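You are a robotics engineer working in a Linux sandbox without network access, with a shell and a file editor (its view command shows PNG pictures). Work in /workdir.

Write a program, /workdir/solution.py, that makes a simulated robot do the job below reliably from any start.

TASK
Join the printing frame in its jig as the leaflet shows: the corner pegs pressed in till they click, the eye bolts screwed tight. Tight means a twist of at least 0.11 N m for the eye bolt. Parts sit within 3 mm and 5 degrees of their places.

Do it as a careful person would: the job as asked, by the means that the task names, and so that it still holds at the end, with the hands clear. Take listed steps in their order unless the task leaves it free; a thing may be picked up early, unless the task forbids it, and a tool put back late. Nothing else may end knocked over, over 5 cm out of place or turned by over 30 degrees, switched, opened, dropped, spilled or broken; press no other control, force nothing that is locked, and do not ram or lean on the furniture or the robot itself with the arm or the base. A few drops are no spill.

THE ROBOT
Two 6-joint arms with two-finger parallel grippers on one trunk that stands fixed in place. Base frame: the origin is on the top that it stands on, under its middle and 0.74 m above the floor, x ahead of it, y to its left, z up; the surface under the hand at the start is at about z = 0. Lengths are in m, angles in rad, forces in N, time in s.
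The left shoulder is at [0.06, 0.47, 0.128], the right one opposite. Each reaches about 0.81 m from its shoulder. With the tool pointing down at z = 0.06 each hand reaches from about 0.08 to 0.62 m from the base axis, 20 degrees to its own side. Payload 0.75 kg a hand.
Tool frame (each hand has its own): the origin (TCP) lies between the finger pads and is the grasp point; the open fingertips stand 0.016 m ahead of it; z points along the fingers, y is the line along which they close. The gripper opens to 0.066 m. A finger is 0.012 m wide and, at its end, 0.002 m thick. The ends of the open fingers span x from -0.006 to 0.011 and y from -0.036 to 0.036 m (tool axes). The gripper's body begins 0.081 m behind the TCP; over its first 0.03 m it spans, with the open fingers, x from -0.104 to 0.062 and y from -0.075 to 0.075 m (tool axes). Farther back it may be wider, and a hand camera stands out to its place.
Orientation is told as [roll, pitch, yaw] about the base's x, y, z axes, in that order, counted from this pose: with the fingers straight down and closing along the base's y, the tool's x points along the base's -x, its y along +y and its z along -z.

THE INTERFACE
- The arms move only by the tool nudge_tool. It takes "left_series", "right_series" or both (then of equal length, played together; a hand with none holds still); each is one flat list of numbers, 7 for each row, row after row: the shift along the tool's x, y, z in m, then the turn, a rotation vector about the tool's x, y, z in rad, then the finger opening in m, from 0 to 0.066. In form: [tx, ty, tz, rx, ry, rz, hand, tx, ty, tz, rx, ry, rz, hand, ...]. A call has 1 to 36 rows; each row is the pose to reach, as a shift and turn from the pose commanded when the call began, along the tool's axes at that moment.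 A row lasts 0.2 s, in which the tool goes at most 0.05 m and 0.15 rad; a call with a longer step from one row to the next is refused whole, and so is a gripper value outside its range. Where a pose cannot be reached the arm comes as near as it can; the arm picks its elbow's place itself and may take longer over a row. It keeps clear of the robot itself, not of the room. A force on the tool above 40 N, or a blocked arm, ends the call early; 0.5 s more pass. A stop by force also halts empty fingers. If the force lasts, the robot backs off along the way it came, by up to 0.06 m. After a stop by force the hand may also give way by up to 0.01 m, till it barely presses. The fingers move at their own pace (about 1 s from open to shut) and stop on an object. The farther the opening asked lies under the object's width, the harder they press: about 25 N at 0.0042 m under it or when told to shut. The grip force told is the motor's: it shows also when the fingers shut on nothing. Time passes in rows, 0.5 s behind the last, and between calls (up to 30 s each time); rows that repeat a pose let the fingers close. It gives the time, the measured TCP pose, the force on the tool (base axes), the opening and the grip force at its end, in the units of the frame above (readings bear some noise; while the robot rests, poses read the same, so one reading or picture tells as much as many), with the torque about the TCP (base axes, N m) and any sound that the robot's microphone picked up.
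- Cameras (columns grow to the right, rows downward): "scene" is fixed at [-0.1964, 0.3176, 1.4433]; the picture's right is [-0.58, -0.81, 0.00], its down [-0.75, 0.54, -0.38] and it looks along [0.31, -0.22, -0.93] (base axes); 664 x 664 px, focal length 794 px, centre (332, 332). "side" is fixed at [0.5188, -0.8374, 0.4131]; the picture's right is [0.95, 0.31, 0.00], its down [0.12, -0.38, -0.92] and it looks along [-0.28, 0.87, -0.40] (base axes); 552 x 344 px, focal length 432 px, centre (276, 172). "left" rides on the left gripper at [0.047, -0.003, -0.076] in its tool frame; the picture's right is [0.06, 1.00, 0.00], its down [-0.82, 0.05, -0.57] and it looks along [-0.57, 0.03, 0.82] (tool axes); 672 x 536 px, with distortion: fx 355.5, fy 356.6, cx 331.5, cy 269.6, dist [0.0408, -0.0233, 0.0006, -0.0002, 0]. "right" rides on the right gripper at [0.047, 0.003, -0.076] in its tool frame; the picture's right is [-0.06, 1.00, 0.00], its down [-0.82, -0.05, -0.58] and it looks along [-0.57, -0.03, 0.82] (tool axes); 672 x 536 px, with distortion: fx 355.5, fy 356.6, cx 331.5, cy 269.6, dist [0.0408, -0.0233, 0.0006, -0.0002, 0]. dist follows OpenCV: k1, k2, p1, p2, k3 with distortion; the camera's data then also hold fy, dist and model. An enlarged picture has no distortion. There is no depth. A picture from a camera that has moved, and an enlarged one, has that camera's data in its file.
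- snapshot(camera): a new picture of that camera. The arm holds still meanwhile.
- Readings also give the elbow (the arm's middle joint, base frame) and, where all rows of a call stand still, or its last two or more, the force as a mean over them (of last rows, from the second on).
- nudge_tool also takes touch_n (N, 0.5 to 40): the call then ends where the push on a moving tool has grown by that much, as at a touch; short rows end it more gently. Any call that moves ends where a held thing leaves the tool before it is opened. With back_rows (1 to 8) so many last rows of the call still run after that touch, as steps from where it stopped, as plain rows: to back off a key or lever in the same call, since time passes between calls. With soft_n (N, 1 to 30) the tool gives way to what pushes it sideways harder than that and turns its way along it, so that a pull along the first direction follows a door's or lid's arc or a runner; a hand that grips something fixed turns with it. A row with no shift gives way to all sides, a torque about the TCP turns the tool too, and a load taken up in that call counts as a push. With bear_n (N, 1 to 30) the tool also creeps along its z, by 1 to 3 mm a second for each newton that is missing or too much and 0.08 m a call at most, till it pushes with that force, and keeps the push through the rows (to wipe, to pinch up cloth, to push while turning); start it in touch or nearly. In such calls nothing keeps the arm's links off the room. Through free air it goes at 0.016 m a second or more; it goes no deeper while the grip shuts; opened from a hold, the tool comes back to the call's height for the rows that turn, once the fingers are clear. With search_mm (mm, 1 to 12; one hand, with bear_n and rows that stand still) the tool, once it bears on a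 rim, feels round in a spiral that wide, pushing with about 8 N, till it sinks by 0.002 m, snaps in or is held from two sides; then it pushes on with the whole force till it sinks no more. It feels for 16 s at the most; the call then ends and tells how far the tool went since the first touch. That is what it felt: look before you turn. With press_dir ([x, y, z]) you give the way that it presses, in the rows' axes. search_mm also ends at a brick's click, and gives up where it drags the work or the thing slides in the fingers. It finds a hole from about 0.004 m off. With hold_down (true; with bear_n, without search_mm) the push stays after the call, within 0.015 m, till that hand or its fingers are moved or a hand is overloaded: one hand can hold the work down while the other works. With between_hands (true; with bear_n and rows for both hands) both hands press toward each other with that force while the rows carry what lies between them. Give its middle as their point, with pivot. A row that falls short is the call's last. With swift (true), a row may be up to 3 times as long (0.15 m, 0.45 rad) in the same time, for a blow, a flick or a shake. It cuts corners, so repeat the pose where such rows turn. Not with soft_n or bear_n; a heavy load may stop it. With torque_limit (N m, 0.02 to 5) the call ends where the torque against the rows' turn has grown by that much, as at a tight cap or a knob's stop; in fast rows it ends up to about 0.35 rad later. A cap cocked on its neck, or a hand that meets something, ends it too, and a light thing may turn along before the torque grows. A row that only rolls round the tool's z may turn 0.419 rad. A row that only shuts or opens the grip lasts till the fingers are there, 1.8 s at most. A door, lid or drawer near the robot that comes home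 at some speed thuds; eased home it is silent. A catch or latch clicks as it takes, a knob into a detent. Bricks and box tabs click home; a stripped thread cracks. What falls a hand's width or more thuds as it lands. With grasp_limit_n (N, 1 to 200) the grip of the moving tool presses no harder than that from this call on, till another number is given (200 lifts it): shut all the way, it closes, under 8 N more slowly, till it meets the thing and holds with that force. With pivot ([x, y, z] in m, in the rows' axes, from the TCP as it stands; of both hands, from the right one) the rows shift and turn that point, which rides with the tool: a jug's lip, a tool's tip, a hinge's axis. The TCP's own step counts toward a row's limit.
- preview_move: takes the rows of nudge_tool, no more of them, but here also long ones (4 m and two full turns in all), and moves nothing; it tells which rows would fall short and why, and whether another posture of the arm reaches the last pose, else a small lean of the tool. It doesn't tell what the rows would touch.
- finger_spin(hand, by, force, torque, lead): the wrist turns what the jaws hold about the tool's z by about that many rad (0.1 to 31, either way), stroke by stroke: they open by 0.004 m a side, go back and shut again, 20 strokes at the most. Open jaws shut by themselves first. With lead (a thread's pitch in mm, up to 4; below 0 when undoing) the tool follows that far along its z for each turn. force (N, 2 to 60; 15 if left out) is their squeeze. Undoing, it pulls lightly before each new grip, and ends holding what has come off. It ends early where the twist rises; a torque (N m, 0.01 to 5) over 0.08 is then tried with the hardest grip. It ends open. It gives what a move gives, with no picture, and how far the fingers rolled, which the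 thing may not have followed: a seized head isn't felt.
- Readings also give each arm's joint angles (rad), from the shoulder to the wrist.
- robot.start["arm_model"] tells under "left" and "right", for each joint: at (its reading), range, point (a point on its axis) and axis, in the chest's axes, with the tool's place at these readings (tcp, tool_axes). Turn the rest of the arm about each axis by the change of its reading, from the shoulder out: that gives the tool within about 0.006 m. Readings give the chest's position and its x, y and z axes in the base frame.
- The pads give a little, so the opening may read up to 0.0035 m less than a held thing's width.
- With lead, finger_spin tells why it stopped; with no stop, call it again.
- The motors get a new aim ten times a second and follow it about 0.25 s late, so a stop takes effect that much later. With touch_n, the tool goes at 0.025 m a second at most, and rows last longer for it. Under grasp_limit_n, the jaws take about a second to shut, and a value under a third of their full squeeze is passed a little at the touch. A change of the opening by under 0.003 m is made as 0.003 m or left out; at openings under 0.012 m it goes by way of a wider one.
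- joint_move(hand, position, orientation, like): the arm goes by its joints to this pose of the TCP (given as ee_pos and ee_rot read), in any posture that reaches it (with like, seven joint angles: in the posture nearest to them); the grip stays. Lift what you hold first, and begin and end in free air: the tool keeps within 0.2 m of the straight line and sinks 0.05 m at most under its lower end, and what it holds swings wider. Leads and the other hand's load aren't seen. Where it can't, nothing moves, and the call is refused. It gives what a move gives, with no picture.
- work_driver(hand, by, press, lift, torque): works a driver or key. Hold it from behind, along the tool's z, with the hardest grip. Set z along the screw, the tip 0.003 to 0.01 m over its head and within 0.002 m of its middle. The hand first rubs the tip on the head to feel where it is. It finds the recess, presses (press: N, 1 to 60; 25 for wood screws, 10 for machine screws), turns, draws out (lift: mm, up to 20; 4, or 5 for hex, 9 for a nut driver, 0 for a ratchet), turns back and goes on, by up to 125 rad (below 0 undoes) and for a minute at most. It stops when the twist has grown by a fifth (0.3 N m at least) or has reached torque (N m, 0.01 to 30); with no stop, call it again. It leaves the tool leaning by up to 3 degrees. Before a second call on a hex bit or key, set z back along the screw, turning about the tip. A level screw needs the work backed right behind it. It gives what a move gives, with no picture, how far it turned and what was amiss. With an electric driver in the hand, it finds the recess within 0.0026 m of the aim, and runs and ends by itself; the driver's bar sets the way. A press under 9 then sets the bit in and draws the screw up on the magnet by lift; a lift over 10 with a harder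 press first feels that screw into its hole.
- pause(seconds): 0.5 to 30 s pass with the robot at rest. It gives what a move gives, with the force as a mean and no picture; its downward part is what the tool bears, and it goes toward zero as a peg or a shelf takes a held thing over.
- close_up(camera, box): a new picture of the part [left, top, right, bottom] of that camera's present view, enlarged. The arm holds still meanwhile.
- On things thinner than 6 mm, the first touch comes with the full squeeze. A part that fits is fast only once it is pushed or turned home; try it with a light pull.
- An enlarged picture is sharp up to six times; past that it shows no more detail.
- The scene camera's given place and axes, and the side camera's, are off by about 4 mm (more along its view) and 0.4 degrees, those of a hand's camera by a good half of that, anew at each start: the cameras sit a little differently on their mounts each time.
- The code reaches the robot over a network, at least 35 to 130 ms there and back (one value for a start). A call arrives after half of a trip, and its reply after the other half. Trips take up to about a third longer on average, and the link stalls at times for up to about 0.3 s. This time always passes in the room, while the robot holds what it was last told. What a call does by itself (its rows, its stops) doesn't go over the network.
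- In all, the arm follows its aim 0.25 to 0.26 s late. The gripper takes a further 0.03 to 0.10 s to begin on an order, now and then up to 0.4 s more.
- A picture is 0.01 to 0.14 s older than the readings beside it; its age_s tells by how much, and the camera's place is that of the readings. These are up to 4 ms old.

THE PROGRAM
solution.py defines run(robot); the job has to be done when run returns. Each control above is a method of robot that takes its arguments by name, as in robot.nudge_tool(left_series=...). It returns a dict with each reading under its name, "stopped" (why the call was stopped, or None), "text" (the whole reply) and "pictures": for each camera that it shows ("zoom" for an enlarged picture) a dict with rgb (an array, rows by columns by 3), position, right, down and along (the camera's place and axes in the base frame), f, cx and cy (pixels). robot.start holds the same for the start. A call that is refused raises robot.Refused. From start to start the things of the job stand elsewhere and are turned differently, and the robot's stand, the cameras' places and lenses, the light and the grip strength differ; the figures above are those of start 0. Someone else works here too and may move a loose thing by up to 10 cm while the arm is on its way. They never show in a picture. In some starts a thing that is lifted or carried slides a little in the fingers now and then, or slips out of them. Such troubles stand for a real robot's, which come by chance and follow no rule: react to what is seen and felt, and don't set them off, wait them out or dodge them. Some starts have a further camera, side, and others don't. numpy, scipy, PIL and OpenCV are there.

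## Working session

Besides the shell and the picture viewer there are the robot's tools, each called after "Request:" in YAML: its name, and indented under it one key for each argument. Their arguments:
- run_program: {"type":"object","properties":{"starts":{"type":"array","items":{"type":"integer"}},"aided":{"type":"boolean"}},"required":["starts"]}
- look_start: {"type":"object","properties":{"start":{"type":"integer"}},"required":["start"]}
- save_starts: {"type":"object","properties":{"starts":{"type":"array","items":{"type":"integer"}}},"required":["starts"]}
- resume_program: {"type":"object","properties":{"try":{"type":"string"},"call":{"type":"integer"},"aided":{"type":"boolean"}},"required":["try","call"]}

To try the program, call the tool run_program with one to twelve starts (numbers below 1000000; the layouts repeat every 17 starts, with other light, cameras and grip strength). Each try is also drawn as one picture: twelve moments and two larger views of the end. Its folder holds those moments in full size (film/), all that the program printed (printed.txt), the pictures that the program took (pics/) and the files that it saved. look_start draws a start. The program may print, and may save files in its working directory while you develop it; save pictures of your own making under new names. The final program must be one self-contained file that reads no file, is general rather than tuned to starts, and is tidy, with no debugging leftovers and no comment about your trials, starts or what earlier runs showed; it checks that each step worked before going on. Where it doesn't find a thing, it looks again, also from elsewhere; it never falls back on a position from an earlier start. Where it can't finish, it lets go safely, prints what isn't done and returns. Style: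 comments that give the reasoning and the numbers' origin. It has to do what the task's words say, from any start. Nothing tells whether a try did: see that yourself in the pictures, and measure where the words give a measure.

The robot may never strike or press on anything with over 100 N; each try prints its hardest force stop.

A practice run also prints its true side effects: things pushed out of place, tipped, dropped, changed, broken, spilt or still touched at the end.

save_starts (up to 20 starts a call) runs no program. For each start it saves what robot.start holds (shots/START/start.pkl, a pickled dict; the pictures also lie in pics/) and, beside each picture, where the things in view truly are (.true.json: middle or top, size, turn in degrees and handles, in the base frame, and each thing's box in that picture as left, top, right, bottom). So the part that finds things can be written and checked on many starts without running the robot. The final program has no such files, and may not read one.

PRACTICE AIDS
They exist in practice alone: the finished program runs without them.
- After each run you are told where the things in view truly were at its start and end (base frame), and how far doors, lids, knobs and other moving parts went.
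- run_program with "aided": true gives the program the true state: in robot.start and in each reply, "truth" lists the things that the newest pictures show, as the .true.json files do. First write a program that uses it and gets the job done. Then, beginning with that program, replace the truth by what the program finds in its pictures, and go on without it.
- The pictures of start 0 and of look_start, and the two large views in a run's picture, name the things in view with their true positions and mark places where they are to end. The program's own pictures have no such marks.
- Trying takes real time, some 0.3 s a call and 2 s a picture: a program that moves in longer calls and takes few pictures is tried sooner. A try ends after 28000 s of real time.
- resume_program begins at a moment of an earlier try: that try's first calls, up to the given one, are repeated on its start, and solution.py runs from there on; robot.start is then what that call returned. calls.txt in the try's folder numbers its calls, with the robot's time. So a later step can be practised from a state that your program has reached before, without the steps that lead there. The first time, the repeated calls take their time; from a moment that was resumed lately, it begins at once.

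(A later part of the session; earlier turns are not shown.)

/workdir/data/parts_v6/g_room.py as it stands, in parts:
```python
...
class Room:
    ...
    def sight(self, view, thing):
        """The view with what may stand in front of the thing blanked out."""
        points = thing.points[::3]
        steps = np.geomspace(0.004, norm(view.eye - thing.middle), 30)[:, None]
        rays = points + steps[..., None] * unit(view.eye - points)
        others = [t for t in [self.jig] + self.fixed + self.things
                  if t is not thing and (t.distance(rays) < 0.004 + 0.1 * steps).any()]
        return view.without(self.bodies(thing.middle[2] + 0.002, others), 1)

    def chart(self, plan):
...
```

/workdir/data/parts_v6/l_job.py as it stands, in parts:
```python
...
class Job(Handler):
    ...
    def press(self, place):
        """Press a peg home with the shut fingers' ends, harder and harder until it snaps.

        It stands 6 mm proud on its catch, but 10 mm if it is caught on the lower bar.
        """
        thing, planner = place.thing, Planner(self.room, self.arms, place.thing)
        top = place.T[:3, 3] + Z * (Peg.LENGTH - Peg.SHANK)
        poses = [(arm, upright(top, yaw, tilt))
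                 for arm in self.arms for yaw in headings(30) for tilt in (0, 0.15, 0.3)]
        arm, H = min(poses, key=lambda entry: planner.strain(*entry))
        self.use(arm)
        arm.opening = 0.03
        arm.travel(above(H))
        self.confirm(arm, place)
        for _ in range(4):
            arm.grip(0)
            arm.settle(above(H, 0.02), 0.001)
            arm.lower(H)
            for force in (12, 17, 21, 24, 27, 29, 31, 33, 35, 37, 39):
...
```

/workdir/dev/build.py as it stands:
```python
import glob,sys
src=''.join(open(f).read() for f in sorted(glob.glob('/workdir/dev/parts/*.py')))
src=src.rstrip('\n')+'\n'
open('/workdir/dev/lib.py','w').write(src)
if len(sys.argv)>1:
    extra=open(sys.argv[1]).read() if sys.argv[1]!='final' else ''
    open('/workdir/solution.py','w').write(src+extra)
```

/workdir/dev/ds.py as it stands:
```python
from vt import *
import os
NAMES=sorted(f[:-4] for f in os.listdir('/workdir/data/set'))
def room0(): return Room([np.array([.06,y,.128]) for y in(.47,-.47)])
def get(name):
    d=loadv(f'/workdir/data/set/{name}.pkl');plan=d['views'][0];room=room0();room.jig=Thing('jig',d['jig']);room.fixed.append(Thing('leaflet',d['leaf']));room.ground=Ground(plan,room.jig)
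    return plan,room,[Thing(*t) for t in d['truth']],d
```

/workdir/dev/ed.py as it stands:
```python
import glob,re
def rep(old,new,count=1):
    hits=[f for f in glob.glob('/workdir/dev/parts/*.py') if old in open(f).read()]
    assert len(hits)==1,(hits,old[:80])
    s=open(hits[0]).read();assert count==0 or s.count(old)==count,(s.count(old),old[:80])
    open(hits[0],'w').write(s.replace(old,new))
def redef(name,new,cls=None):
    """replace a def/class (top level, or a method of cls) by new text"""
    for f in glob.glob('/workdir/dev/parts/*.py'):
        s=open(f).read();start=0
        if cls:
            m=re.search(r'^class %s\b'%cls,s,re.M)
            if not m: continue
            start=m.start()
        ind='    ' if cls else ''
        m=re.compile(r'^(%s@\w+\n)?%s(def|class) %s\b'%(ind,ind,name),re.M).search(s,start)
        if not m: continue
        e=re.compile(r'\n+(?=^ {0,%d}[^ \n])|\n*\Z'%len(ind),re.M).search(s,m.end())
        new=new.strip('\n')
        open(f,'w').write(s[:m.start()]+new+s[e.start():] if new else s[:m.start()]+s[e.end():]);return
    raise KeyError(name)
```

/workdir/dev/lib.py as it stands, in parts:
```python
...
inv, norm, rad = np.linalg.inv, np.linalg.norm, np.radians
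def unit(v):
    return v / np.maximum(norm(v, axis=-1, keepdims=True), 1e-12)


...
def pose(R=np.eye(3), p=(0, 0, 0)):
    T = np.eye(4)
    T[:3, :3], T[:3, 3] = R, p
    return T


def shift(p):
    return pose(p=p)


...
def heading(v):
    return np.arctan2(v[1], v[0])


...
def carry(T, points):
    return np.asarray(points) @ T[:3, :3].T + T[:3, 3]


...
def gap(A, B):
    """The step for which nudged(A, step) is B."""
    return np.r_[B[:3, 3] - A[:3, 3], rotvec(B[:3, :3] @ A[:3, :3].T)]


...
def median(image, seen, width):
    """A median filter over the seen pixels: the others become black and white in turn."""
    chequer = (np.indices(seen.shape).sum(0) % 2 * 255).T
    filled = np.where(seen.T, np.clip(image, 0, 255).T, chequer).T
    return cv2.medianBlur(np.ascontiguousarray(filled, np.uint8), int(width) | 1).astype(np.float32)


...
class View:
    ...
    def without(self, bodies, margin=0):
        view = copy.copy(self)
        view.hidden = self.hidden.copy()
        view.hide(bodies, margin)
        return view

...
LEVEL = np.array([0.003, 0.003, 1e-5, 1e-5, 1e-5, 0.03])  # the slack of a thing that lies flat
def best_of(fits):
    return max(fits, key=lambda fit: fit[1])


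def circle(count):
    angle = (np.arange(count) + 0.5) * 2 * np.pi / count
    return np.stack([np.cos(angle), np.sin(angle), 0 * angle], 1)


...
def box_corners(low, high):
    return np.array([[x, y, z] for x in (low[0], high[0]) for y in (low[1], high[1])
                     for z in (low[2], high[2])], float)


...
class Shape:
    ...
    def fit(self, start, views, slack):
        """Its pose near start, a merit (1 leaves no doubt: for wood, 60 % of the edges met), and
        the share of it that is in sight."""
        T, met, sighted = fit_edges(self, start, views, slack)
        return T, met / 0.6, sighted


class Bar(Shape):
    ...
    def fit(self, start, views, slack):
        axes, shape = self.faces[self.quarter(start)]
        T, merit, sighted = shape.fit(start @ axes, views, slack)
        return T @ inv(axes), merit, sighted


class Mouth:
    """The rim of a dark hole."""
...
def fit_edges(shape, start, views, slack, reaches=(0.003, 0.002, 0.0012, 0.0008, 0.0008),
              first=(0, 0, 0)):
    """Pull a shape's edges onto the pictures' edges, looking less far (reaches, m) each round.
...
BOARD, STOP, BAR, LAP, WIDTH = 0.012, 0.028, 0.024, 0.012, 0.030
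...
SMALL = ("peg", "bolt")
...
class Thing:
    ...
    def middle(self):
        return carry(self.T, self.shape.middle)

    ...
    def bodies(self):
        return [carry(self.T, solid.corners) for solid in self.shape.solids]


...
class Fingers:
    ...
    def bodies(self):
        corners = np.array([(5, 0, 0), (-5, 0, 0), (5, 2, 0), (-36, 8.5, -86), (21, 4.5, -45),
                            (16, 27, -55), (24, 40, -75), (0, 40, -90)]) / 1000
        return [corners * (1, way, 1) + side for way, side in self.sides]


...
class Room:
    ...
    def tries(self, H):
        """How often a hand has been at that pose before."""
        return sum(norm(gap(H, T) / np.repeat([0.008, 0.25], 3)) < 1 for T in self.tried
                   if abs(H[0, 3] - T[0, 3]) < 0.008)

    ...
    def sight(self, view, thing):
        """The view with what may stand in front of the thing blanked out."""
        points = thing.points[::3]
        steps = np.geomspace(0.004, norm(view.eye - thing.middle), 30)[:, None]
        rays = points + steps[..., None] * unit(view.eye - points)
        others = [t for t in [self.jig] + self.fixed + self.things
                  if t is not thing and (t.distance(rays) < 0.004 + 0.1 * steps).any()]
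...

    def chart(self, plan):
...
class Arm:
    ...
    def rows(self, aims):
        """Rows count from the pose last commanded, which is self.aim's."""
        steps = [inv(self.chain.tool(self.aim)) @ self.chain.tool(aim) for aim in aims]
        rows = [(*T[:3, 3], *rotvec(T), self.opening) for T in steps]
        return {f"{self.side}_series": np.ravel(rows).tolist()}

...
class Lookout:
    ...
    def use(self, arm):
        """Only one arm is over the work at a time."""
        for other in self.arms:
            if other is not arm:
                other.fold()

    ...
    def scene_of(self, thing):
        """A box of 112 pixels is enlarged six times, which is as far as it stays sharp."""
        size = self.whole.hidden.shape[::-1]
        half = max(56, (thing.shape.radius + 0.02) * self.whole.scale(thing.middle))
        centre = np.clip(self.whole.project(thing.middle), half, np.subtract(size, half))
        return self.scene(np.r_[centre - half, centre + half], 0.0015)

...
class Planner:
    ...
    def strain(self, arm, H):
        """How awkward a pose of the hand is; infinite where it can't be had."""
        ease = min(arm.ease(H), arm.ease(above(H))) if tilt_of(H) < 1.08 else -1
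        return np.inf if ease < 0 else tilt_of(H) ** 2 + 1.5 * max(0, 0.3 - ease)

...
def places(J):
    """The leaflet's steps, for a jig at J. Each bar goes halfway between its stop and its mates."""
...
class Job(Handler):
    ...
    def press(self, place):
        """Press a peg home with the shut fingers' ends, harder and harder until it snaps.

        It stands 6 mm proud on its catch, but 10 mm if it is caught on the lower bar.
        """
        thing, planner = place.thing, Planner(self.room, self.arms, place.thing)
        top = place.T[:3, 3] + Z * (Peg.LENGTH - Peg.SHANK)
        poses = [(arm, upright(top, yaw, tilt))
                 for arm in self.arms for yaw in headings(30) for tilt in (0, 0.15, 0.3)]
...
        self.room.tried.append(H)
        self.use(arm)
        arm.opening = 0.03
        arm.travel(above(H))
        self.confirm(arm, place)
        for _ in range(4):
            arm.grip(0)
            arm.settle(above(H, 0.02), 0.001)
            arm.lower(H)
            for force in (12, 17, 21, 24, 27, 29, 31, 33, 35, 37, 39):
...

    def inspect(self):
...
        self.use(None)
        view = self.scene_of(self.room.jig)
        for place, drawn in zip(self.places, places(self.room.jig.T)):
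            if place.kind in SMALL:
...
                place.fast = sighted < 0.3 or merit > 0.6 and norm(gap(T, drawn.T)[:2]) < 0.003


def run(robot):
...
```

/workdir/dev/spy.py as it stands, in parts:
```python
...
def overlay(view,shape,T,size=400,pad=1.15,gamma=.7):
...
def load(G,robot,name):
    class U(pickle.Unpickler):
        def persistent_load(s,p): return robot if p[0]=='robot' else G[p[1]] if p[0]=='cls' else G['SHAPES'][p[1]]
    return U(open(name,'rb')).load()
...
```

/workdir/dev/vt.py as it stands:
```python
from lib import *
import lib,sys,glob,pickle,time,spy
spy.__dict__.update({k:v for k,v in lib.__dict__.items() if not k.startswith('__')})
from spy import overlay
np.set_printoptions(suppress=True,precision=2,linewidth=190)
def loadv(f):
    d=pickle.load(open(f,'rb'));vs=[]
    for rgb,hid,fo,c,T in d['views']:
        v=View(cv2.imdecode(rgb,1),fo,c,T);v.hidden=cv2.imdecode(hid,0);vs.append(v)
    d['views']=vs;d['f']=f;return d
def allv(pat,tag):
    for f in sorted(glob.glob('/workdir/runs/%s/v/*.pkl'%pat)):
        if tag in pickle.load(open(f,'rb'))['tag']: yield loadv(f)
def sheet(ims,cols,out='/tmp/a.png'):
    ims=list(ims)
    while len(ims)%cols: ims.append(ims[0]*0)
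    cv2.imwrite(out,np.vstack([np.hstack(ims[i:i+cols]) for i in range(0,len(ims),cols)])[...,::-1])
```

```bash
cd /workdir/dev; cat > e_tmp.py <<'EOF'
from ed import *
rep('''        return view.without(self.bodies(thing.middle[2] + 0.002, others), 1)
''','''        # Of a part that stands in a hole it is the head that shows, not the middle.
        head = carry(thing.T, Z * thing.shape.HEAD) if thing.kind in SMALL else thing.middle
        return view.without(self.bodies(max(thing.middle[2], head[2]) + 0.002, others), 1)
''')
rep('''        arm, H = min(poses, key=lambda entry: planner.strain(*entry))
''','''        arm, H = min(poses, key=lambda way: planner.strain(*way) + 0.1 * self.room.tries(way[1]))
        self.room.tried.append(H)
''')
redef('inspect','''
    def inspect(self):
        """A last look, with the hands clear: the head of each peg and bolt has to show within
        3 mm of its place. That vouches for the bars too, which they go through."""
        self.use(None)
        view = self.scene_of(self.room.jig)
        for place, drawn in zip(self.places, places(self.room.jig.T)):
            if place.kind in SMALL:
                head, views = place.thing.shape.head, [self.room.sight(view, place.thing)]
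                starts = place.thing.T, pose(place.thing.T[:3, :3], drawn.T[:3, 3])
                starts[1][2, 3] -= place.thing.shape.SHANK
                T, merit, sighted = best_of(head.fit(start, views, LEVEL) for start in starts)
                place.fast = sighted < 0.3 or merit > 0.6 and norm(gap(T, drawn.T)[:2]) < 0.003
''','Job')
EOF
./py e_tmp.py; ./py build.py; grep -n "innov\|examine\|SETBACK\|LAY_BAR\|in hand" ../runs/040_start102/log.txt | cut -c1-130 | head -90
```

```text
5:    innov left [ -9.9 -12.1  -0.1 -31.5 -10.2  -8.2]
8:    innov left [ 0.9 -3.5  2.3 -6.2  2.5  1.5]
11:    innov left [ 0.1  1.1  0.6  0.5 -1.  -0.8]
14:    innov right [-10.7  -7.5   1.5  67.5  37.1 -11.2]
17:    innov right [-0.4  4.2  2.2 -2.1  0.9 -2.3]
20:    innov right [ 0.2 -0.8  0.4 -1.6  0.9 -1.3]
22: #43 LAY_BAR dark long bar
26:    innov left [-1.2 -2.4  1.  -1.8 -4.5 -1.1]
27:  examine dark bar [  1.7   0.1  -1.9 -23.1  14.9   2.5] merit 1.51/0.73 nv 2 askew n 476 v 1
47:    innov left [ 2.1  0.9 -0.2  1.   2.   4.5]
48:  in hand [  0.1   0.3  -0.7 -34.7  -7.3  -2. ] merit 0.73 0.63 n 31 v 2
57:    innov left [ 0.3 -0.7 -0.3  1.8  2.6  1.1]
58:  in hand [ 0.2  0.1 -0.1  0.6  1.6  0.6] merit 0.78 0.63 n 12 v 3
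65:    innov left [-0.1 -0.3 -0.2  1.9  1.  -1.2]
66:  in hand [-0.1 -0.1  0.1 14.3 -7.5 -1.4] merit 0.79 0.53 n 12 v 4
72:    innov left [ 0.5  0.3 -0.3 -1.6 -0.3  1.8]
73:  examine dark bar [-0.2 -1.4 -1.3 -9.2 26.5  4.5] merit 1.55/0.82 nv 2 askew n 238 v 5
74: #89 LAY_BAR pale long bar
78:    innov left [ 0.1 -0.6  0.5  2.1 -3.2 -3.4]
79:  examine pale bar [ 3.1  0.3 -2.1  9.8 17.4  1.1] merit 1.60/1.49 nv 2  n 240 v 6
99:    innov left [-0.6  0.5 -0.1 -0.4 -0.2  0.3]
100:  in hand [ -1.9  -0.1  -1.4  21.1 -10.1  -2.7] merit 1.04 0.54 n 31 v 7
112:    innov left [ 0.2 -0.2 -0.1 -0.2 -0.4 -0.5]
113:  in hand [-0.  -0.1  0.5  7.5 -1.3  4. ] merit 1.34 0.49 n 12 v 8
119:    innov left [-0.1  0.3 -0.2 -1.3 -1.5  0.7]
120:  examine pale bar [  1.1  -0.1  -1.8 -11.4  -4.2  -2. ] merit 1.60/1.43 nv 1  n 238 v 9
121:#130 SETBACK the pale long bar has come to lie beside its place @ lay_bar < work < run < run < <module> < _run_code < _run_mod
143: #154 LAY_BAR pale long bar
147:    innov left [ 0.   0.2  0.1  0.4 -0.1  1.6]
148:  examine pale bar [-0.  -0.   0.   0.  -0.  -0.1] merit 1.60/1.60 nv 2  n 4 v 10
167:    innov left [-0.2  0.8  0.3  0.2  0.4  0.8]
168:  in hand [-0.4 -0.  -0.  19.3  0.6 -2.8] merit 1.04 0.52 n 11 v 11
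180:    innov left [ 0.  -0.9 -0.1  0.8 -0.2 -1. ]
181:  in hand [-12.4  -0.2  -0.   22.6   0.4   2. ] merit 1.50 0.45 n 12 v 12
187:    innov left [ 0.1 -0.2 -0.2 -0.6 -0.2 -0.6]
188:  examine pale bar [ 0.3  0.7 -0.  -0.   0.   3.3] merit 1.58/1.58 nv 1  n 2 v 13
189: #193 LAY_BAR left short bar
193:    innov left [ 0.4  0.4  0.2 -1.   1.1  1.9]
194:  examine short bar [ -0.   -0.5  -1.8 -10.3  20.4  -0.3] merit 1.63/0.84 nv 2 askew n 476 v 14
214:    innov left [-0.1 -0.1 -0.3  0.4 -1.1  1. ]
215:  in hand [-2.7  0.1 -1.3  6.3 25.  -6. ] merit 1.05 0.56 n 11 v 15
224:    innov left [-0.9 -0.2 -0.1 -0.9 -4.5  0.4]
225:  in hand [-0.1  0.   0.7  8.6 -7.3  7.6] merit 1.07 0.57 n 12 v 16
232:    innov left [-0.3 -0.  -0.2 -0.3 -4.3  0.4]
233:  in hand [ 0.5 -0.  -0.5 -3.8 85.9 -9.6] merit 1.06 0.52 n 12 v 17
239:    innov left [-0.8  0.2 -0.  -0.2 -4.7 -0.6]
240:  in hand [ -0.2   0.1  -0.2  -5.5 -44.8  -1.6] merit 1.06 0.52 n 12 v 18
245:    innov left [-0.7  0.1 -0.2 -0.5 -5.5  1.1]
246:  in hand [  0.1  -0.3   0.1  22.3 -12.   12. ] merit 1.12 0.52 n 12 v 19
252:    innov left [ 0.4  0.1 -0.5 -2.1 -0.9 -0.2]
253:  examine short bar [ 0.1 -1.7 -0.   0.  -0.   3.4] merit 1.47/1.47 nv 1  n 2 v 20
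254: #248 LAY_BAR right short bar
258:    innov right [ 0.2  1.1  1.2 -2.6 -1.2  0.5]
259:  examine short bar [ 0.7 -0.7 -1.8 13.7 -0.8  0.7] merit 1.58/1.58 nv 3  n 240 v 21
277:    innov right [ 0.3  0.5  1.5 -1.7  3.4 -2.5]
278:  in hand [ -1.    0.3   1.5  -8.5 -28.2   5.2] merit 1.14 0.56 n 11 v 22
289:    innov right [-0.1  0.3  0.1 -1.9  2.  -1.8]
290:  in hand [ 0.6 -0.3 -1.9 10.4  1.1  0.2] merit 1.18 0.50 n 12 v 23
294:    innov right [ 0.1  0.1  0.1 -1.3  1.2 -0.9]
295:  in hand [-0.  -0.1 -0.1  3.1 -1.3 -0.4] merit 1.18 0.56 n 12 v 24
300:    innov right [-0.1 -0.   0.2 -0.7  0.8 -0.8]
301:  in hand [ 0.  -0.  -0.   1.6  2.3 -0.5] merit 1.20 0.56 n 12 v 25
306:    innov right [-0.1  0.1  0.2 -0.8  0.7 -0.2]
307:  in hand [-0.   0.1  0.  -3.3 -0.6 -0.7] merit 1.17 0.56 n 12 v 26
312:    innov right [ 0.1  0.1  0.2 -0.1  0.8 -0.1]
313:  in hand [-0.1 -0.1  0.   5.6  0.7 -0.3] merit 1.19 0.56 n 12 v 27
318:    innov right [ 0.2  0.1  0.1 -1.1  0.7  0.3]
319:  in hand [ 0.1 -0.1 -0.2  3.5 -1.3 -1. ] merit 1.23 0.56 n 12 v 28
325:    innov right [-0.1 -0.1  0.1 -0.6  0.5 -0.1]
326:  in hand [-0.   0.1  0.1 -5.3 -1.   0.3] merit 1.20 0.56 n 12 v 29
332:    innov right [-0.2 -0.   0.1 -0.2 -0.1 -0.1]
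333:  in hand [-0.   0.   0.  -1.7 -0.6 -0.4] merit 1.19 0.56 n 12 v 30
338:    innov right [ 0.2  0.1 -0.1 -0.   0.4  0.1]
339:  in hand [-0.1 -0.1  0.1  9.2  1.1  0.3] merit 1.21 0.56 n 12 v 31
344:    innov right [0.  0.1 0.2 0.1 0.2 0.6]
345:  in hand [ 0.  -0.  -0.1 -2.   2.4 -3. ] merit 1.20 0.56 n 12 v 32
350:    innov right [-0.1 -0.  -0.1 -0.5  0.6 -0.3]
351:  in hand [ 0.1  0.  -0.1  0.1 -1.1  0.2] merit 1.22 0.55 n 12 v 33
353:#333 SETBACK a short bar won't go into the jig @ seat_bar < lay_bar < work < run < run < <module> < _run_code < _run_mo
362:    innov right [ 0.5  0.1 -0.6  0.  -0.6 -0.5]
363:  in hand [ -1.    0.1   1.5  -4.4 -13.2   0.8] merit 1.05 0.55 n 11 v 34
396: #375 LAY_BAR right short bar
400:    innov right [-0.   0.2  0.3  0.9 -0.8  0.4]
401:  examine short bar [-1.   0.4 -2.8 51.6 -6.9 31.8] merit 1.65/0.80 nv 2 askew n 238 v 35
418:    innov right [-0.3  0.1  0.2 -0.5  0.8 -0.4]
419:  in hand [ -1.2   0.3   1.1   3.  -21.5   2.9] merit 1.12 0.56 n 11 v 36
432:    innov right [-0.  -0.1  0.2 -0.5  0.6  0.3]
433:  in hand [ 0.6 -0.3 -1.6  4.5  2.2  1.5] merit 1.20 0.50 n 12 v 37
438:    innov right [ 0.  -0.1  0.1 -0.3  0.5  0.2]
439:  in hand [ 0.  -0.1 -0.1  4.4  0.1 -1.1] merit 1.23 0.55 n 12 v 38
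```

```bash
cd /workdir/dev; cat parts/f_locate.py; sed -n '/    def learn/,/    def /p;/    def look/,/    def /p' parts/h_arm.py
```

```text
# ---------------------------------------------------------------- where a hand really is
# From here on a hand's pose has its origin midway between the fingers' ends, and the room's
# frame is that of the plan view, which lies a centimetre or so off the robot's own.

TIP = shift((0.0025, 0, 0.0167))  # the fingers' ends in the tool frame, from their outline
OFF_AXIS = shift(X * TIP[0, 3])  # from the wrist's roll axis to the middle of the fingers' ends


class Fingers:
    """The two wedge-shaped fingers, as measured from their outline at several openings."""
    middle = np.array([0.0445, 0, -0.0927])  # fits turn about the camera's seat

    def __init__(self, opening):
        self.sides = [(way, Y * way * (opening / 2 - 0.0002)) for way in (1, -1)]

    def edges(self, eye):
        lines = np.array([[(3.5, 0, 0), (-3.5, 0, 0), Z],
                          [(-7.5, 0.7, -7), (-19.3, 4, -39.7), -X],
                          [(6.5, 5.3, -7.8), (13.8, 21.5, -44.3), Y + Z]]) / 1000
        rows = np.vstack([line_edge(a + side, b + side, unit(outward), norm(a - b) / 16)
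                          for way, side in self.sides for a, b, outward in lines * (1, way, 1)])
        return np.c_[rows, np.ones(len(rows))]

    def bodies(self):
        corners = np.array([(5, 0, 0), (-5, 0, 0), (5, 2, 0), (-36, 8.5, -86), (21, 4.5, -45),
                            (16, 27, -55), (24, 40, -75), (0, 40, -90)]) / 1000
        return [corners * (1, way, 1) + side for way, side in self.sides]


class Ground:
    """The bench and the jig's board as the scene camera saw them: a map to find a camera by."""

    def __init__(self, plan, jig):
        self.plan, self.jig = plan, jig

    def board_distance(self, points):
        local = carry(inv(self.jig.T), points)[..., :2]
        return (np.abs(local) - self.jig.shape.solids[0].half[:2]).max(-1)

    def height(self, points):
        return BOARD * (self.board_distance(points) < 0)

    def matches(self, view, cell, reach):
        """Rows of [a point of the ground, its pixel in the view, a 2 x 2 weight]."""
        height = view.eye[2]
        middle, half = (view.eye + view.T[:3, 2] * height)[:2], 0.08 + height
        grid = ground_grid(middle - half, middle + half, cell)
        outside = self.board_distance(grid)
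        grid[outside < 0, 2] = BOARD
        usable = (np.abs(outside - 0.006) > 0.008) & (norm(grid - view.eye, axis=-1) < 4 * height)
        patterns = []
        for source in (self.plan, view):
            colours, seen = source.softened(0.4 * cell * source.focal / source.eye[2]).look_at(grid)
            patterns.append(colours)
            usable &= seen
        rows = []
        grains = [grain(colours, usable) for colours in patterns]
        for i, j, offset, weight in match_patches(*grains, usable, reach):
            seen_at = grid[i, j] + np.r_[offset * cell, 0]
            rows.append(np.r_[grid[i, j], view.project(seen_at), weight.ravel() / cell])
        return np.reshape(rows, (-1, 9))

    def locate(self, view, slack):
        """Correct view.T, which may be off by slack (m at the ground). Gives the pose's
        information matrix, or None if too little of the ground was recognised."""
        start, fine = view.T, max(0.0007, view.eye[2] / 230)
        prior = np.r_[[slack] * 3, [slack / 0.2] * 3]
        passes = [(0.0016, int(slack / 0.0016) + 2)] * int(slack > 0.006) + [(fine, 8), (fine, 3)]
        for cell, reach in passes:
            rows = self.matches(view, cell, reach)
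            if len(rows) < 10:
                break
            points, weight = rows[:, :3], rows[:, 5:].reshape(-1, 2, 2) / 0.12
            for width in np.geomspace(3 * reach, 1.5, 9):
                seen = view.on_plane(rows[:, 3:5], points[:, 2:])
                ray = seen - view.eye
                slide = np.eye(3)[:2] - ray[:, :2, None] / ray[:, 2:, None] * Z
                J = weight @ np.concatenate([slide, np.cross(ray[:, None], slide)], 2)
                miss = (weight @ (points - seen)[:, :2, None])[..., 0]
                w = 0.25 / (1 + (miss ** 2).sum(1) / width ** 2) ** 2  # patches overlap fourfold
                information = np.einsum("n,nki,nkj", w, J, J)
                pull = np.einsum("n,nki,nk", w, J, miss) + gap(view.T, start) / prior ** 2
                view.T = nudged(view.T, np.linalg.solve(information + np.diag(prior ** -2), pull))
            if (norm(miss, axis=1) < 2.5).sum() < 8:
                break
        else:
            return information
        view.T = start
    def look(self):
        """A picture from this hand. The ground in it shows where the hand truly is."""
        view = View.of(self.robot.snapshot(camera=self.side)["pictures"][self.side])
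        q = self.chain.solve(view.T @ inv(self.told_mount), self.q)
        self.q = self.q if q is None else q
        view.T = self.hand @ self.mount
        view.hide([carry(self.hand, b) for b in Fingers(self.width).bodies()], 2)
        held = [carry(self.hand @ self.in_hand, self.held.shape.corners)] if self.held else []
        # The errors drift a little with posture and load.
        self.doubt += np.diag(np.minimum(TrueChain.SPREAD / 50, 0.0004) ** 2)
        J = self.sensitivity()
        slack = 3 * np.sqrt(np.diag(J @ self.doubt @ J.T) @ (1, 1, 1, 0.02, 0.02, 0.02))
        for reach in (np.clip(slack, 0.005, 0.04), 0.02):
            bare = view.without(self.room.bodies() + held, 5)
            information = self.room.ground.locate(bare, reach)
            if information is not None:
                self.learn(bare.T, inv(information) + np.diag(np.repeat([0.0001, 0.0007], 3) ** 2))
                break
        view.T = self.hand @ self.mount
        return view

    def sensitivity(self):
    def learn(self, camera, noise):
        """Correct the arm's errors by one sighting of its camera (an iterated Kalman step)."""
        before = self.true.errors
        for _ in range(3):
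            J = self.sensitivity()
            gain = self.doubt @ J.T @ inv(J @ self.doubt @ J.T + noise)
            miss = gap(self.hand @ self.mount, camera) + J @ (self.true.errors - before)
            self.true = TrueChain(self.chain, before + gain @ miss)
        self.doubt -= gain @ J @ self.doubt

    # ---- moving

    def lead(self, q, way):
```

```bash
cd /workdir/dev; ./py mkset.py 040 2>&1 | tail -3; cat > t_jig.py <<'EOF'
from ds import *
for n in NAMES:
    d=pickle.load(open(f'/workdir/data/set/{n}.pkl','rb'))
    if d['first']!=n: continue
    k,c=d['map'];j=(d['jig'][:2,3]@(1,1j)-c)/k
    e=np.array([j.real-.035,j.imag]);e=(e-np.round(e/.05)*.05)*1e3
    print(n,'scale %+.2f%%'%((abs(k)-1)*100),'jig off',e.round(1),'yaw %.1f'%((heading(d['jig'][:3,0])+np.pi/2-np.angle(k))*1e3),'eye',d['views'][0][4][:3,3])
EOF
./py t_jig.py
```

```text
033_0_01 scale +0.19% jig off [-0.   0.1] yaw -0.7 eye [-0.2   0.32  1.45]
033_10_01 scale +0.07% jig off [ 0. -0.] yaw 0.6 eye [ 0.27 -0.23  1.17]
033_11_01 scale -0.05% jig off [0.3 0.5] yaw -0.7 eye [ 0.02 -0.15  1.07]
033_13_01 scale -0.30% jig off [0.5 0.1] yaw 0.3 eye [ 0.   -0.12  1.08]
033_1_01 scale +0.14% jig off [-0.2 -0.1] yaw -0.7 eye [0.12 0.13 1.16]
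033_2_01 scale +0.00% jig off [-0.  -0.1] yaw -0.2 eye [ 0.37 -0.44  1.37]
033_3_01 scale -0.26% jig off [ 0.3 -0.1] yaw -0.6 eye [ 0.03 -0.25  1.1 ]
033_4_01 scale +0.11% jig off [0.1 0.1] yaw -0.6 eye [ 0.38 -0.03  1.55]
038_20_01 scale +0.28% jig off [-0.4 -0.1] yaw -1.0 eye [-0.09 -0.13  1.08]
038_24_01 scale -0.25% jig off [ 0.3 -0.1] yaw -0.5 eye [0.   0.   1.17]
038_25_01 scale +0.21% jig off [-0.  -0.2] yaw -1.0 eye [-0.1   0.23  1.12]
038_26_01 scale -0.10% jig off [0.7 0.1] yaw -0.1 eye [ 0.49 -0.02  1.49]
038_30_01 scale +0.27% jig off [-0.2 -0.2] yaw -0.4 eye [ 0.01 -0.1   1.09]
038_33_01 scale +0.24% jig off [-0.4 -0.7] yaw 1.3 eye [-0.2   0.25  1.42]
038_34_01 scale +0.15% jig off [-0.2 -0.2] yaw -0.1 eye [ 0.04 -0.19  1.13]
038_4_01 scale +0.11% jig off [0.1 0.1] yaw -0.5 eye [ 0.38 -0.03  1.55]
040_100_01 scale +0.29% jig off [0.5 0.2] yaw -0.4 eye [0.33 0.17 1.23]
040_102_01 scale -0.82% jig off [-0.   2.5] yaw -4.7 eye [-0.03  0.15  1.15]
040_104_01 scale -0.04% jig off [ 0.1 -0.1] yaw -0.1 eye [-0.   -0.34  1.02]
040_105_01 scale -0.20% jig off [0.5 0.5] yaw -1.0 eye [ 0.03 -0.03  1.12]
040_106_01 scale +0.02% jig off [-0.2  0.4] yaw -0.6 eye [-0.08 -0.05  1.14]
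040_107_01 scale +0.20% jig off [ 0.  -0.1] yaw -0.3 eye [-0.    0.14  1.06]
040_110_01 scale +0.27% jig off [ 0.2 -0.2] yaw -0.7 eye [ 0.16 -0.18  1.53]
040_111_01 scale +0.27% jig off [-0.4 -0.2] yaw -0.2 eye [-0.17 -0.23  1.45]
040_112_01 scale +0.03% jig off [-0.4  0.4] yaw -0.2 eye [-0.06 -0.13  1.16]
040_113_01 scale +0.10% jig off [0. 0.] yaw 0.5 eye [ 0.03 -0.14  1.07]
040_115_01 scale +0.26% jig off [-0.1  0. ] yaw -0.1 eye [ 0.05 -0.02  1.46]
040_116_01 scale -0.17% jig off [0.3 0.6] yaw -0.2 eye [-0.12  0.21  1.53]
K00 scale +0.18% jig off [-0.  0.] yaw -0.6 eye [-0.2   0.32  1.45]
K01 scale +0.12% jig off [-0.2 -0. ] yaw -0.3 eye [0.12 0.13 1.16]
K02 scale +0.01% jig off [-0.  -0.1] yaw -0.1 eye [ 0.37 -0.44  1.37]
K03 scale -0.25% jig off [ 0.3 -0. ] yaw -0.7 eye [ 0.03 -0.25  1.1 ]
K04 scale +0.06% jig off [-0.   0.2] yaw -0.1 eye [ 0.38 -0.03  1.55]
K05 scale +0.15% jig off [-0.1 -0.1] yaw -0.1 eye [0.   0.42 1.36]
K06 scale +0.18% jig off [-0.4 -0.3] yaw 0.2 eye [0.02 0.03 1.1 ]
K07 scale -0.12% jig off [ 0.5 -0.1] yaw -0.8 eye [ 0.11 -0.31  1.13]
K08 scale +0.21% jig off [-0.  -0.1] yaw -1.4 eye [-0.11  0.22  1.12]
K09 scale +0.16% jig off [-0.  -0.5] yaw 0.2 eye [-0.08 -0.09  1.12]
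K10 scale +0.07% jig off [ 0. -0.] yaw 0.3 eye [ 0.27 -0.23  1.17]
K11 scale -0.01% jig off [0.2 0.4] yaw -0.7 eye [ 0.02 -0.15  1.07]
K12 scale -12.25% jig off [ 1.2 14.3] yaw -15.2 eye [-0.03  0.28  1.11]
K13 scale -0.30% jig off [0.5 0. ] yaw 0.2 eye [ 0.   -0.12  1.08]
K14 scale +0.25% jig off [0.  0.5] yaw -0.5 eye [0.2  0.21 1.23]
```

```bash
cd /workdir/dev; cat > t_tmp.py <<'EOF'
from ds import *
ims=[]
for n in ('040_102_01','040_105_01'):
    plan,room,truth,d=get(n)
    ims.append(overlay(plan,room.jig.shape,room.jig.T,760,.86))
sheet(ims,2)
EOF
./py t_tmp.py
```

```text
(no output)
```

View /tmp/a.png

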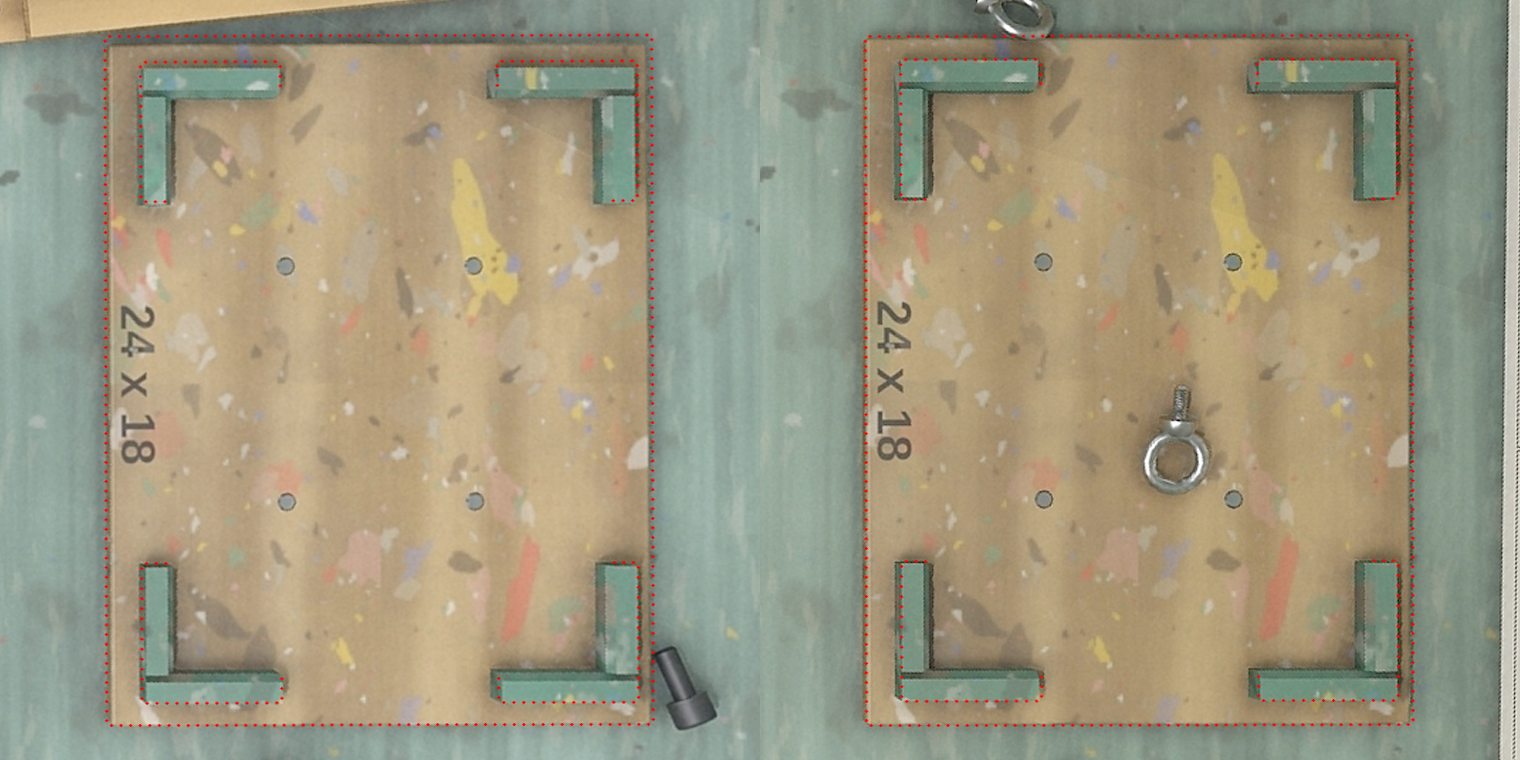

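```bash
cd /workdir/dev; sed -n '/^class View/,/^def plan_view/p' parts/c_vision.py | grep -n "def \|__init__" ; sed -n '/    def softened/,/^$/p;/    def without/,/^$/p' parts/c_vision.py; cat > t_jig2.py <<'EOF'
from ds import *
from multiprocessing import Pool
import copy
cv2.setNumThreads(1)
def hues(v):
    w=copy.copy(v);rgb=v.rgb+np.float32(6);w.rgb=np.clip(128+200*np.log(rgb/rgb.mean(-1,keepdims=True)),0,255).astype('u1');return w
def one(n):
    plan,room,truth,d=get(n);k,c=d['map'];sh=room.jig.shape;out=[]
    h=hues(plan);depth=np.r_[unit(plan.eye-room.jig.middle)*.03,0,0,0];B=np.c_[np.diag(LEVEL*2),depth]
    T0=shift((.002,-.002,0))@room.jig.T
    a=fit_edges(sh,T0,[h],B,(0.006,0.004,0.002,0.0012,0.001));a=fit_edges(sh,a[0],[h],B)
    b=fit_edges(sh,a[0],[plan],B,(.001,.001))
    for T,met,_ in(a,b):
        e=plan.eye;r=e[2]/(e[2]-T[2,3]);p=e+(T[:3,3]-e)*r  # jig on z=0 in old frame
        j=(p[:2]@(1,1j)-c)/k;o=np.array([j.real-.035,j.imag]);o=(o-np.round(o/.05)*.05)*1e3
        out+=[(abs(k)/r-1)*100,*o,(heading(T[:3,0])+np.pi/2-np.angle(k))*1e3,met]
    return out
N=[n for n in NAMES if (n.endswith('_01') or n[0]=='K') and n!='K12']
R=np.array(Pool(2).map(one,N))
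for n,r in zip(N,R):
    if n[0]=='0':print(n,r)
print(R.mean(0),R.std(0),sep='\n')
EOF
./py t_jig2.py
```

```text
4:    def __init__(self, rgb, focal, centre, T):
9:    def of(cls, picture):
26:    def eye(self):
29:    def project(self, points):
33:    def on_plane(self, pixels, z):
38:    def scale(self, point):
42:    def sample(self, pixels):
50:    def without(self, bodies, margin=0):
56:    def covered(self, bodies, margin):
60:    def softened(self, sigma):
67:    def look_at(self, points):
70:    def hide(self, bodies, margin=0):
87:def plan_view(eye, low, high, cell):
    def without(self, bodies, margin=0):
        view = copy.copy(self)
        view.hidden = self.hidden.copy()
        view.hide(bodies, margin)
        return view

    def softened(self, sigma):
        """A copy that may be sampled sparsely without aliasing."""
        view = copy.copy(self)
        if sigma > 0.6:
            view.rgb = blur(self.rgb, sigma)
        return view

033_0_01 [-0.23 -1.    0.19 -0.36  0.77  0.1  -1.01  0.15  0.84  0.57]
033_10_01 [-0.34  0.3  -0.44 -0.1   0.91  0.13  0.05 -0.31  0.61  0.81]
033_11_01 [-0.53  0.1  -0.01  1.03  0.67 -0.41  0.75 -0.14  0.37  0.71]
033_13_01 [-0.38 -0.55 -0.49  0.39  0.78 -0.11 -1.07 -0.23  0.24  0.7 ]
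033_1_01 [-0.38 -0.24  0.02 -0.79  0.9   0.27 -0.24 -0.14 -0.38  0.8 ]
033_2_01 [-0.41  0.37 -0.8  -0.26  0.86 -0.24 -0.06 -1.11 -0.31  0.62]
033_3_01 [-0.33 -0.88 -0.62 -0.66  0.79 -0.22 -1.37 -0.58 -1.94  0.67]
033_4_01 [-0.29  0.04  0.36 -0.13  0.81  0.12  0.04  0.24 -0.12  0.84]
038_20_01 [ 0.06 -0.22 -0.09 -1.11  0.84  0.09 -0.21  0.24 -0.93  0.75]
038_24_01 [-0.27 -1.02 -0.08 -0.65  0.78 -0.11 -1.57 -0.14 -0.4   0.65]
038_25_01 [-0.24 -1.49  0.21 -1.81  0.71 -0.03 -1.48  0.21 -1.27  0.52]
038_26_01 [-0.21  0.48  0.03  0.64  0.82  0.01  0.76  0.11 -0.03  0.77]
038_30_01 [-0.41 -0.35 -0.19 -0.81  0.79 -0.08  0.38  0.12 -0.13  0.77]
038_33_01 [-0.03 -0.32 -0.37  2.42  0.76  0.29 -0.43 -0.65  1.06  0.79]
038_34_01 [-0.55 -0.32 -0.43 -0.42  0.84 -0.44 -0.75 -0.67 -1.55  0.65]
038_4_01 [-0.29  0.06  0.35  0.02  0.84  0.12  0.03  0.23 -0.09  0.84]
040_100_01 [-0.15  0.38  0.1  -0.76  0.92  0.11  0.21  0.17  0.22  0.76]
040_102_01 [-0.1  -0.42  1.07 -3.34  0.78  0.1  -0.88  1.12 -4.78  0.67]
040_104_01 [-0.35 -0.77 -0.83 -0.17  0.83 -0.43 -0.86 -0.87  0.84  0.68]
040_105_01 [-0.2  -0.62  0.4  -2.5   0.75 -0.07 -1.06  0.37 -3.03  0.69]
040_106_01 [-0.32 -1.17  0.44 -0.2   0.72 -0.13 -1.    0.41  0.11  0.49]
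040_107_01 [-0.23 -0.67  0.05  0.5   0.74  0.29 -0.2  -0.05 -0.12  0.73]
040_110_01 [-0.31  0.13 -0.26  0.58  0.88  0.12  0.07  0.03  1.03  0.79]
040_111_01 [-0.29 -0.7  -0.08 -0.17  0.77  0.17 -0.22  0.07  0.58  0.72]
040_112_01 [-0.1   0.14  0.14 -0.99  0.86  0.11 -0.38  0.39 -0.25  0.74]
040_113_01 [-0.55 -0.17 -0.29 -0.18  0.79 -0.36 -0.61 -0.49  0.9   0.55]
040_115_01 [-0.29 -0.13  0.41 -0.6   0.85  0.29 -0.12  0.27 -0.14  0.85]
040_116_01 [-0.35 -0.94  0.38 -0.91  0.72 -0.13 -1.6   0.46 -0.6   0.66]
[-0.29 -0.33 -0.07 -0.36  0.81 -0.02 -0.45 -0.08 -0.22  0.71]
[0.15 0.49 0.43 0.91 0.07 0.24 0.61 0.45 1.46 0.1 ]
```

```bash
cd /workdir/dev; cat > t_jig3.py <<'EOF'
from ds import *
from multiprocessing import Pool
cv2.setNumThreads(1)
def one(n):
    plan,room,truth,d=get(n);k,c=d['map'];out=[];ims=[];M=[]
    j=(room.jig.T[:2,3]@(1,1j)-c)/k;j=np.round((j-.035)/.05)*.05+.035
    for p in box_corners((-.05,-.04,BOARD),(.05,.04,BOARD))[::2]:
        m=Mouth(.0035);m.rows[:,9]=0
        T,met,_=best_of(fit_edges(m,room.jig.T@shift(p),[plan],LEVEL,first=s) for s in (np.zeros(3),*circle(6)*.003))
        e=((T[:2,3]@(1,1j)-c)/k-j)*1e3;out+=[e.real,e.imag];M.append(met)
        m.radius=.005;ims.append(overlay(plan,m,T,110,1.3))
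    return out+M,ims
N=[n for n in NAMES if (n.endswith('_01')) and n!='K12']
A=Pool(2).map(one,N);R=np.array([a[0] for a in A])
for n,r in zip(N,R): print(n,r)
print(np.median(R,0),R.std(0),sep='\n');sheet(sum([a[1] for a in A[16:]],[]),12)
EOF
./py t_jig3.py
```

```text
033_0_01 [-39.55  50.14  40.43  49.65 -40.3  -50.28  40.47 -49.96   0.82   0.93   0.7    0.8 ]
033_10_01 [-39.82  50.66  39.87  49.95 -39.54 -50.64  39.15 -50.08   0.93   1.     0.95   0.93]
033_11_01 [-39.3   50.99  40.89  50.79 -39.19 -49.02  41.09 -49.     0.82   0.72   0.8    0.85]
033_13_01 [-39.72  50.12  40.26  50.03 -39.84 -50.28  40.28 -49.84   0.78   0.82   1.     0.75]
033_1_01 [-39.42  49.49  40.08  49.98 -39.65 -49.72  39.89 -50.32   0.9    1.     0.95   0.9 ]
033_2_01 [-40.91  50.37  40.35  50.3  -40.15 -50.64  39.17 -49.71   0.97   0.9    0.95   0.97]
033_3_01 [-39.62  50.31  40.1   50.05 -39.93 -50.02  40.53 -49.84   0.78   0.85   1.     0.78]
033_4_01 [-39.62  49.8   40.41  49.7  -39.64 -49.49  38.92 -49.9    0.8    0.95   0.82   0.9 ]
038_20_01 [-39.38  50.59  40.42  50.64 -39.42 -49.43  40.68 -49.21   0.78   0.7    0.72   0.95]
038_24_01 [-39.9   49.93  40.08  49.95 -39.75 -50.24  40.1  -49.61   1.     1.     0.8    0.8 ]
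038_25_01 [-39.39  49.96  40.43  49.82 -39.74 -50.32  39.16 -50.14   0.82   0.97   1.     0.8 ]
038_26_01 [-39.42  50.33  40.62  50.35 -39.41 -49.65  40.62 -49.67   0.93   0.95   0.93   0.93]
038_30_01 [-39.53  50.72  40.3   50.4  -39.57 -49.38  40.41 -49.36   0.8    0.75   0.75   0.82]
038_33_01 [-39.49  49.43  40.41  49.59 -39.56 -50.56  40.66 -50.09   0.82   0.8    0.78   0.97]
038_34_01 [-39.76  50.72  40.26  50.42 -39.8  -49.37  40.24 -49.26   0.75   0.75   0.75   0.9 ]
038_4_01 [-40.09  50.97  39.27  50.8  -39.64 -49.5   39.23 -49.32   0.85   0.95   0.82   0.88]
040_100_01 [-40.66  50.05  40.45  50.62 -39.21 -50.11  40.67 -49.57   0.95   0.95   0.95   0.95]
040_102_01 [-39.34  51.46  40.6   50.85 -39.69 -48.86  40.59 -48.89   0.75   1.     0.82   0.75]
040_104_01 [-40.14  49.96  39.97  49.95 -40.09 -50.13  39.73 -49.34   1.     1.     1.     0.88]
040_105_01 [-39.59  50.62  40.43  50.6  -39.72 -50.09  40.11 -49.04   1.     0.88   0.9    0.9 ]
040_106_01 [-39.92  50.49  40.37  50.43 -39.77 -49.97  40.57 -49.62   0.97   0.97   0.82   0.75]
040_107_01 [-39.37  50.26  40.64  50.33 -39.79 -50.09  39.65 -50.27   0.72   0.8    1.     0.95]
040_110_01 [-39.29  50.37  40.11  49.84 -39.2  -49.96  40.58 -49.53   1.     0.93   0.95   0.95]
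040_111_01 [-39.58  50.73  40.35  50.62 -39.51 -49.39  40.23 -49.06   0.8    0.75   0.75   0.97]
040_112_01 [-39.86  50.64  40.43  50.62 -40.11 -49.56  39.91 -49.04   0.78   0.82   1.     0.9 ]
040_113_01 [-39.41  50.46  40.78  50.5  -39.37 -49.52  40.86 -49.47   0.93   0.75   0.8    0.8 ]
040_115_01 [-39.49  49.82  39.89  50.22 -40.01 -50.39  39.37 -49.54   0.93   1.     0.93   0.88]
040_116_01 [-39.77  50.26  40.16  50.4  -39.76 -49.49  40.22 -49.71   1.     1.     0.85   1.  ]
[-39.59  50.35  40.36  50.34 -39.7  -49.97  40.24 -49.59   0.84   0.93   0.88   0.9 ]
[0.38 0.45 0.31 0.36 0.28 0.47 0.59 0.39 0.09 0.1  0.1  0.08]
```

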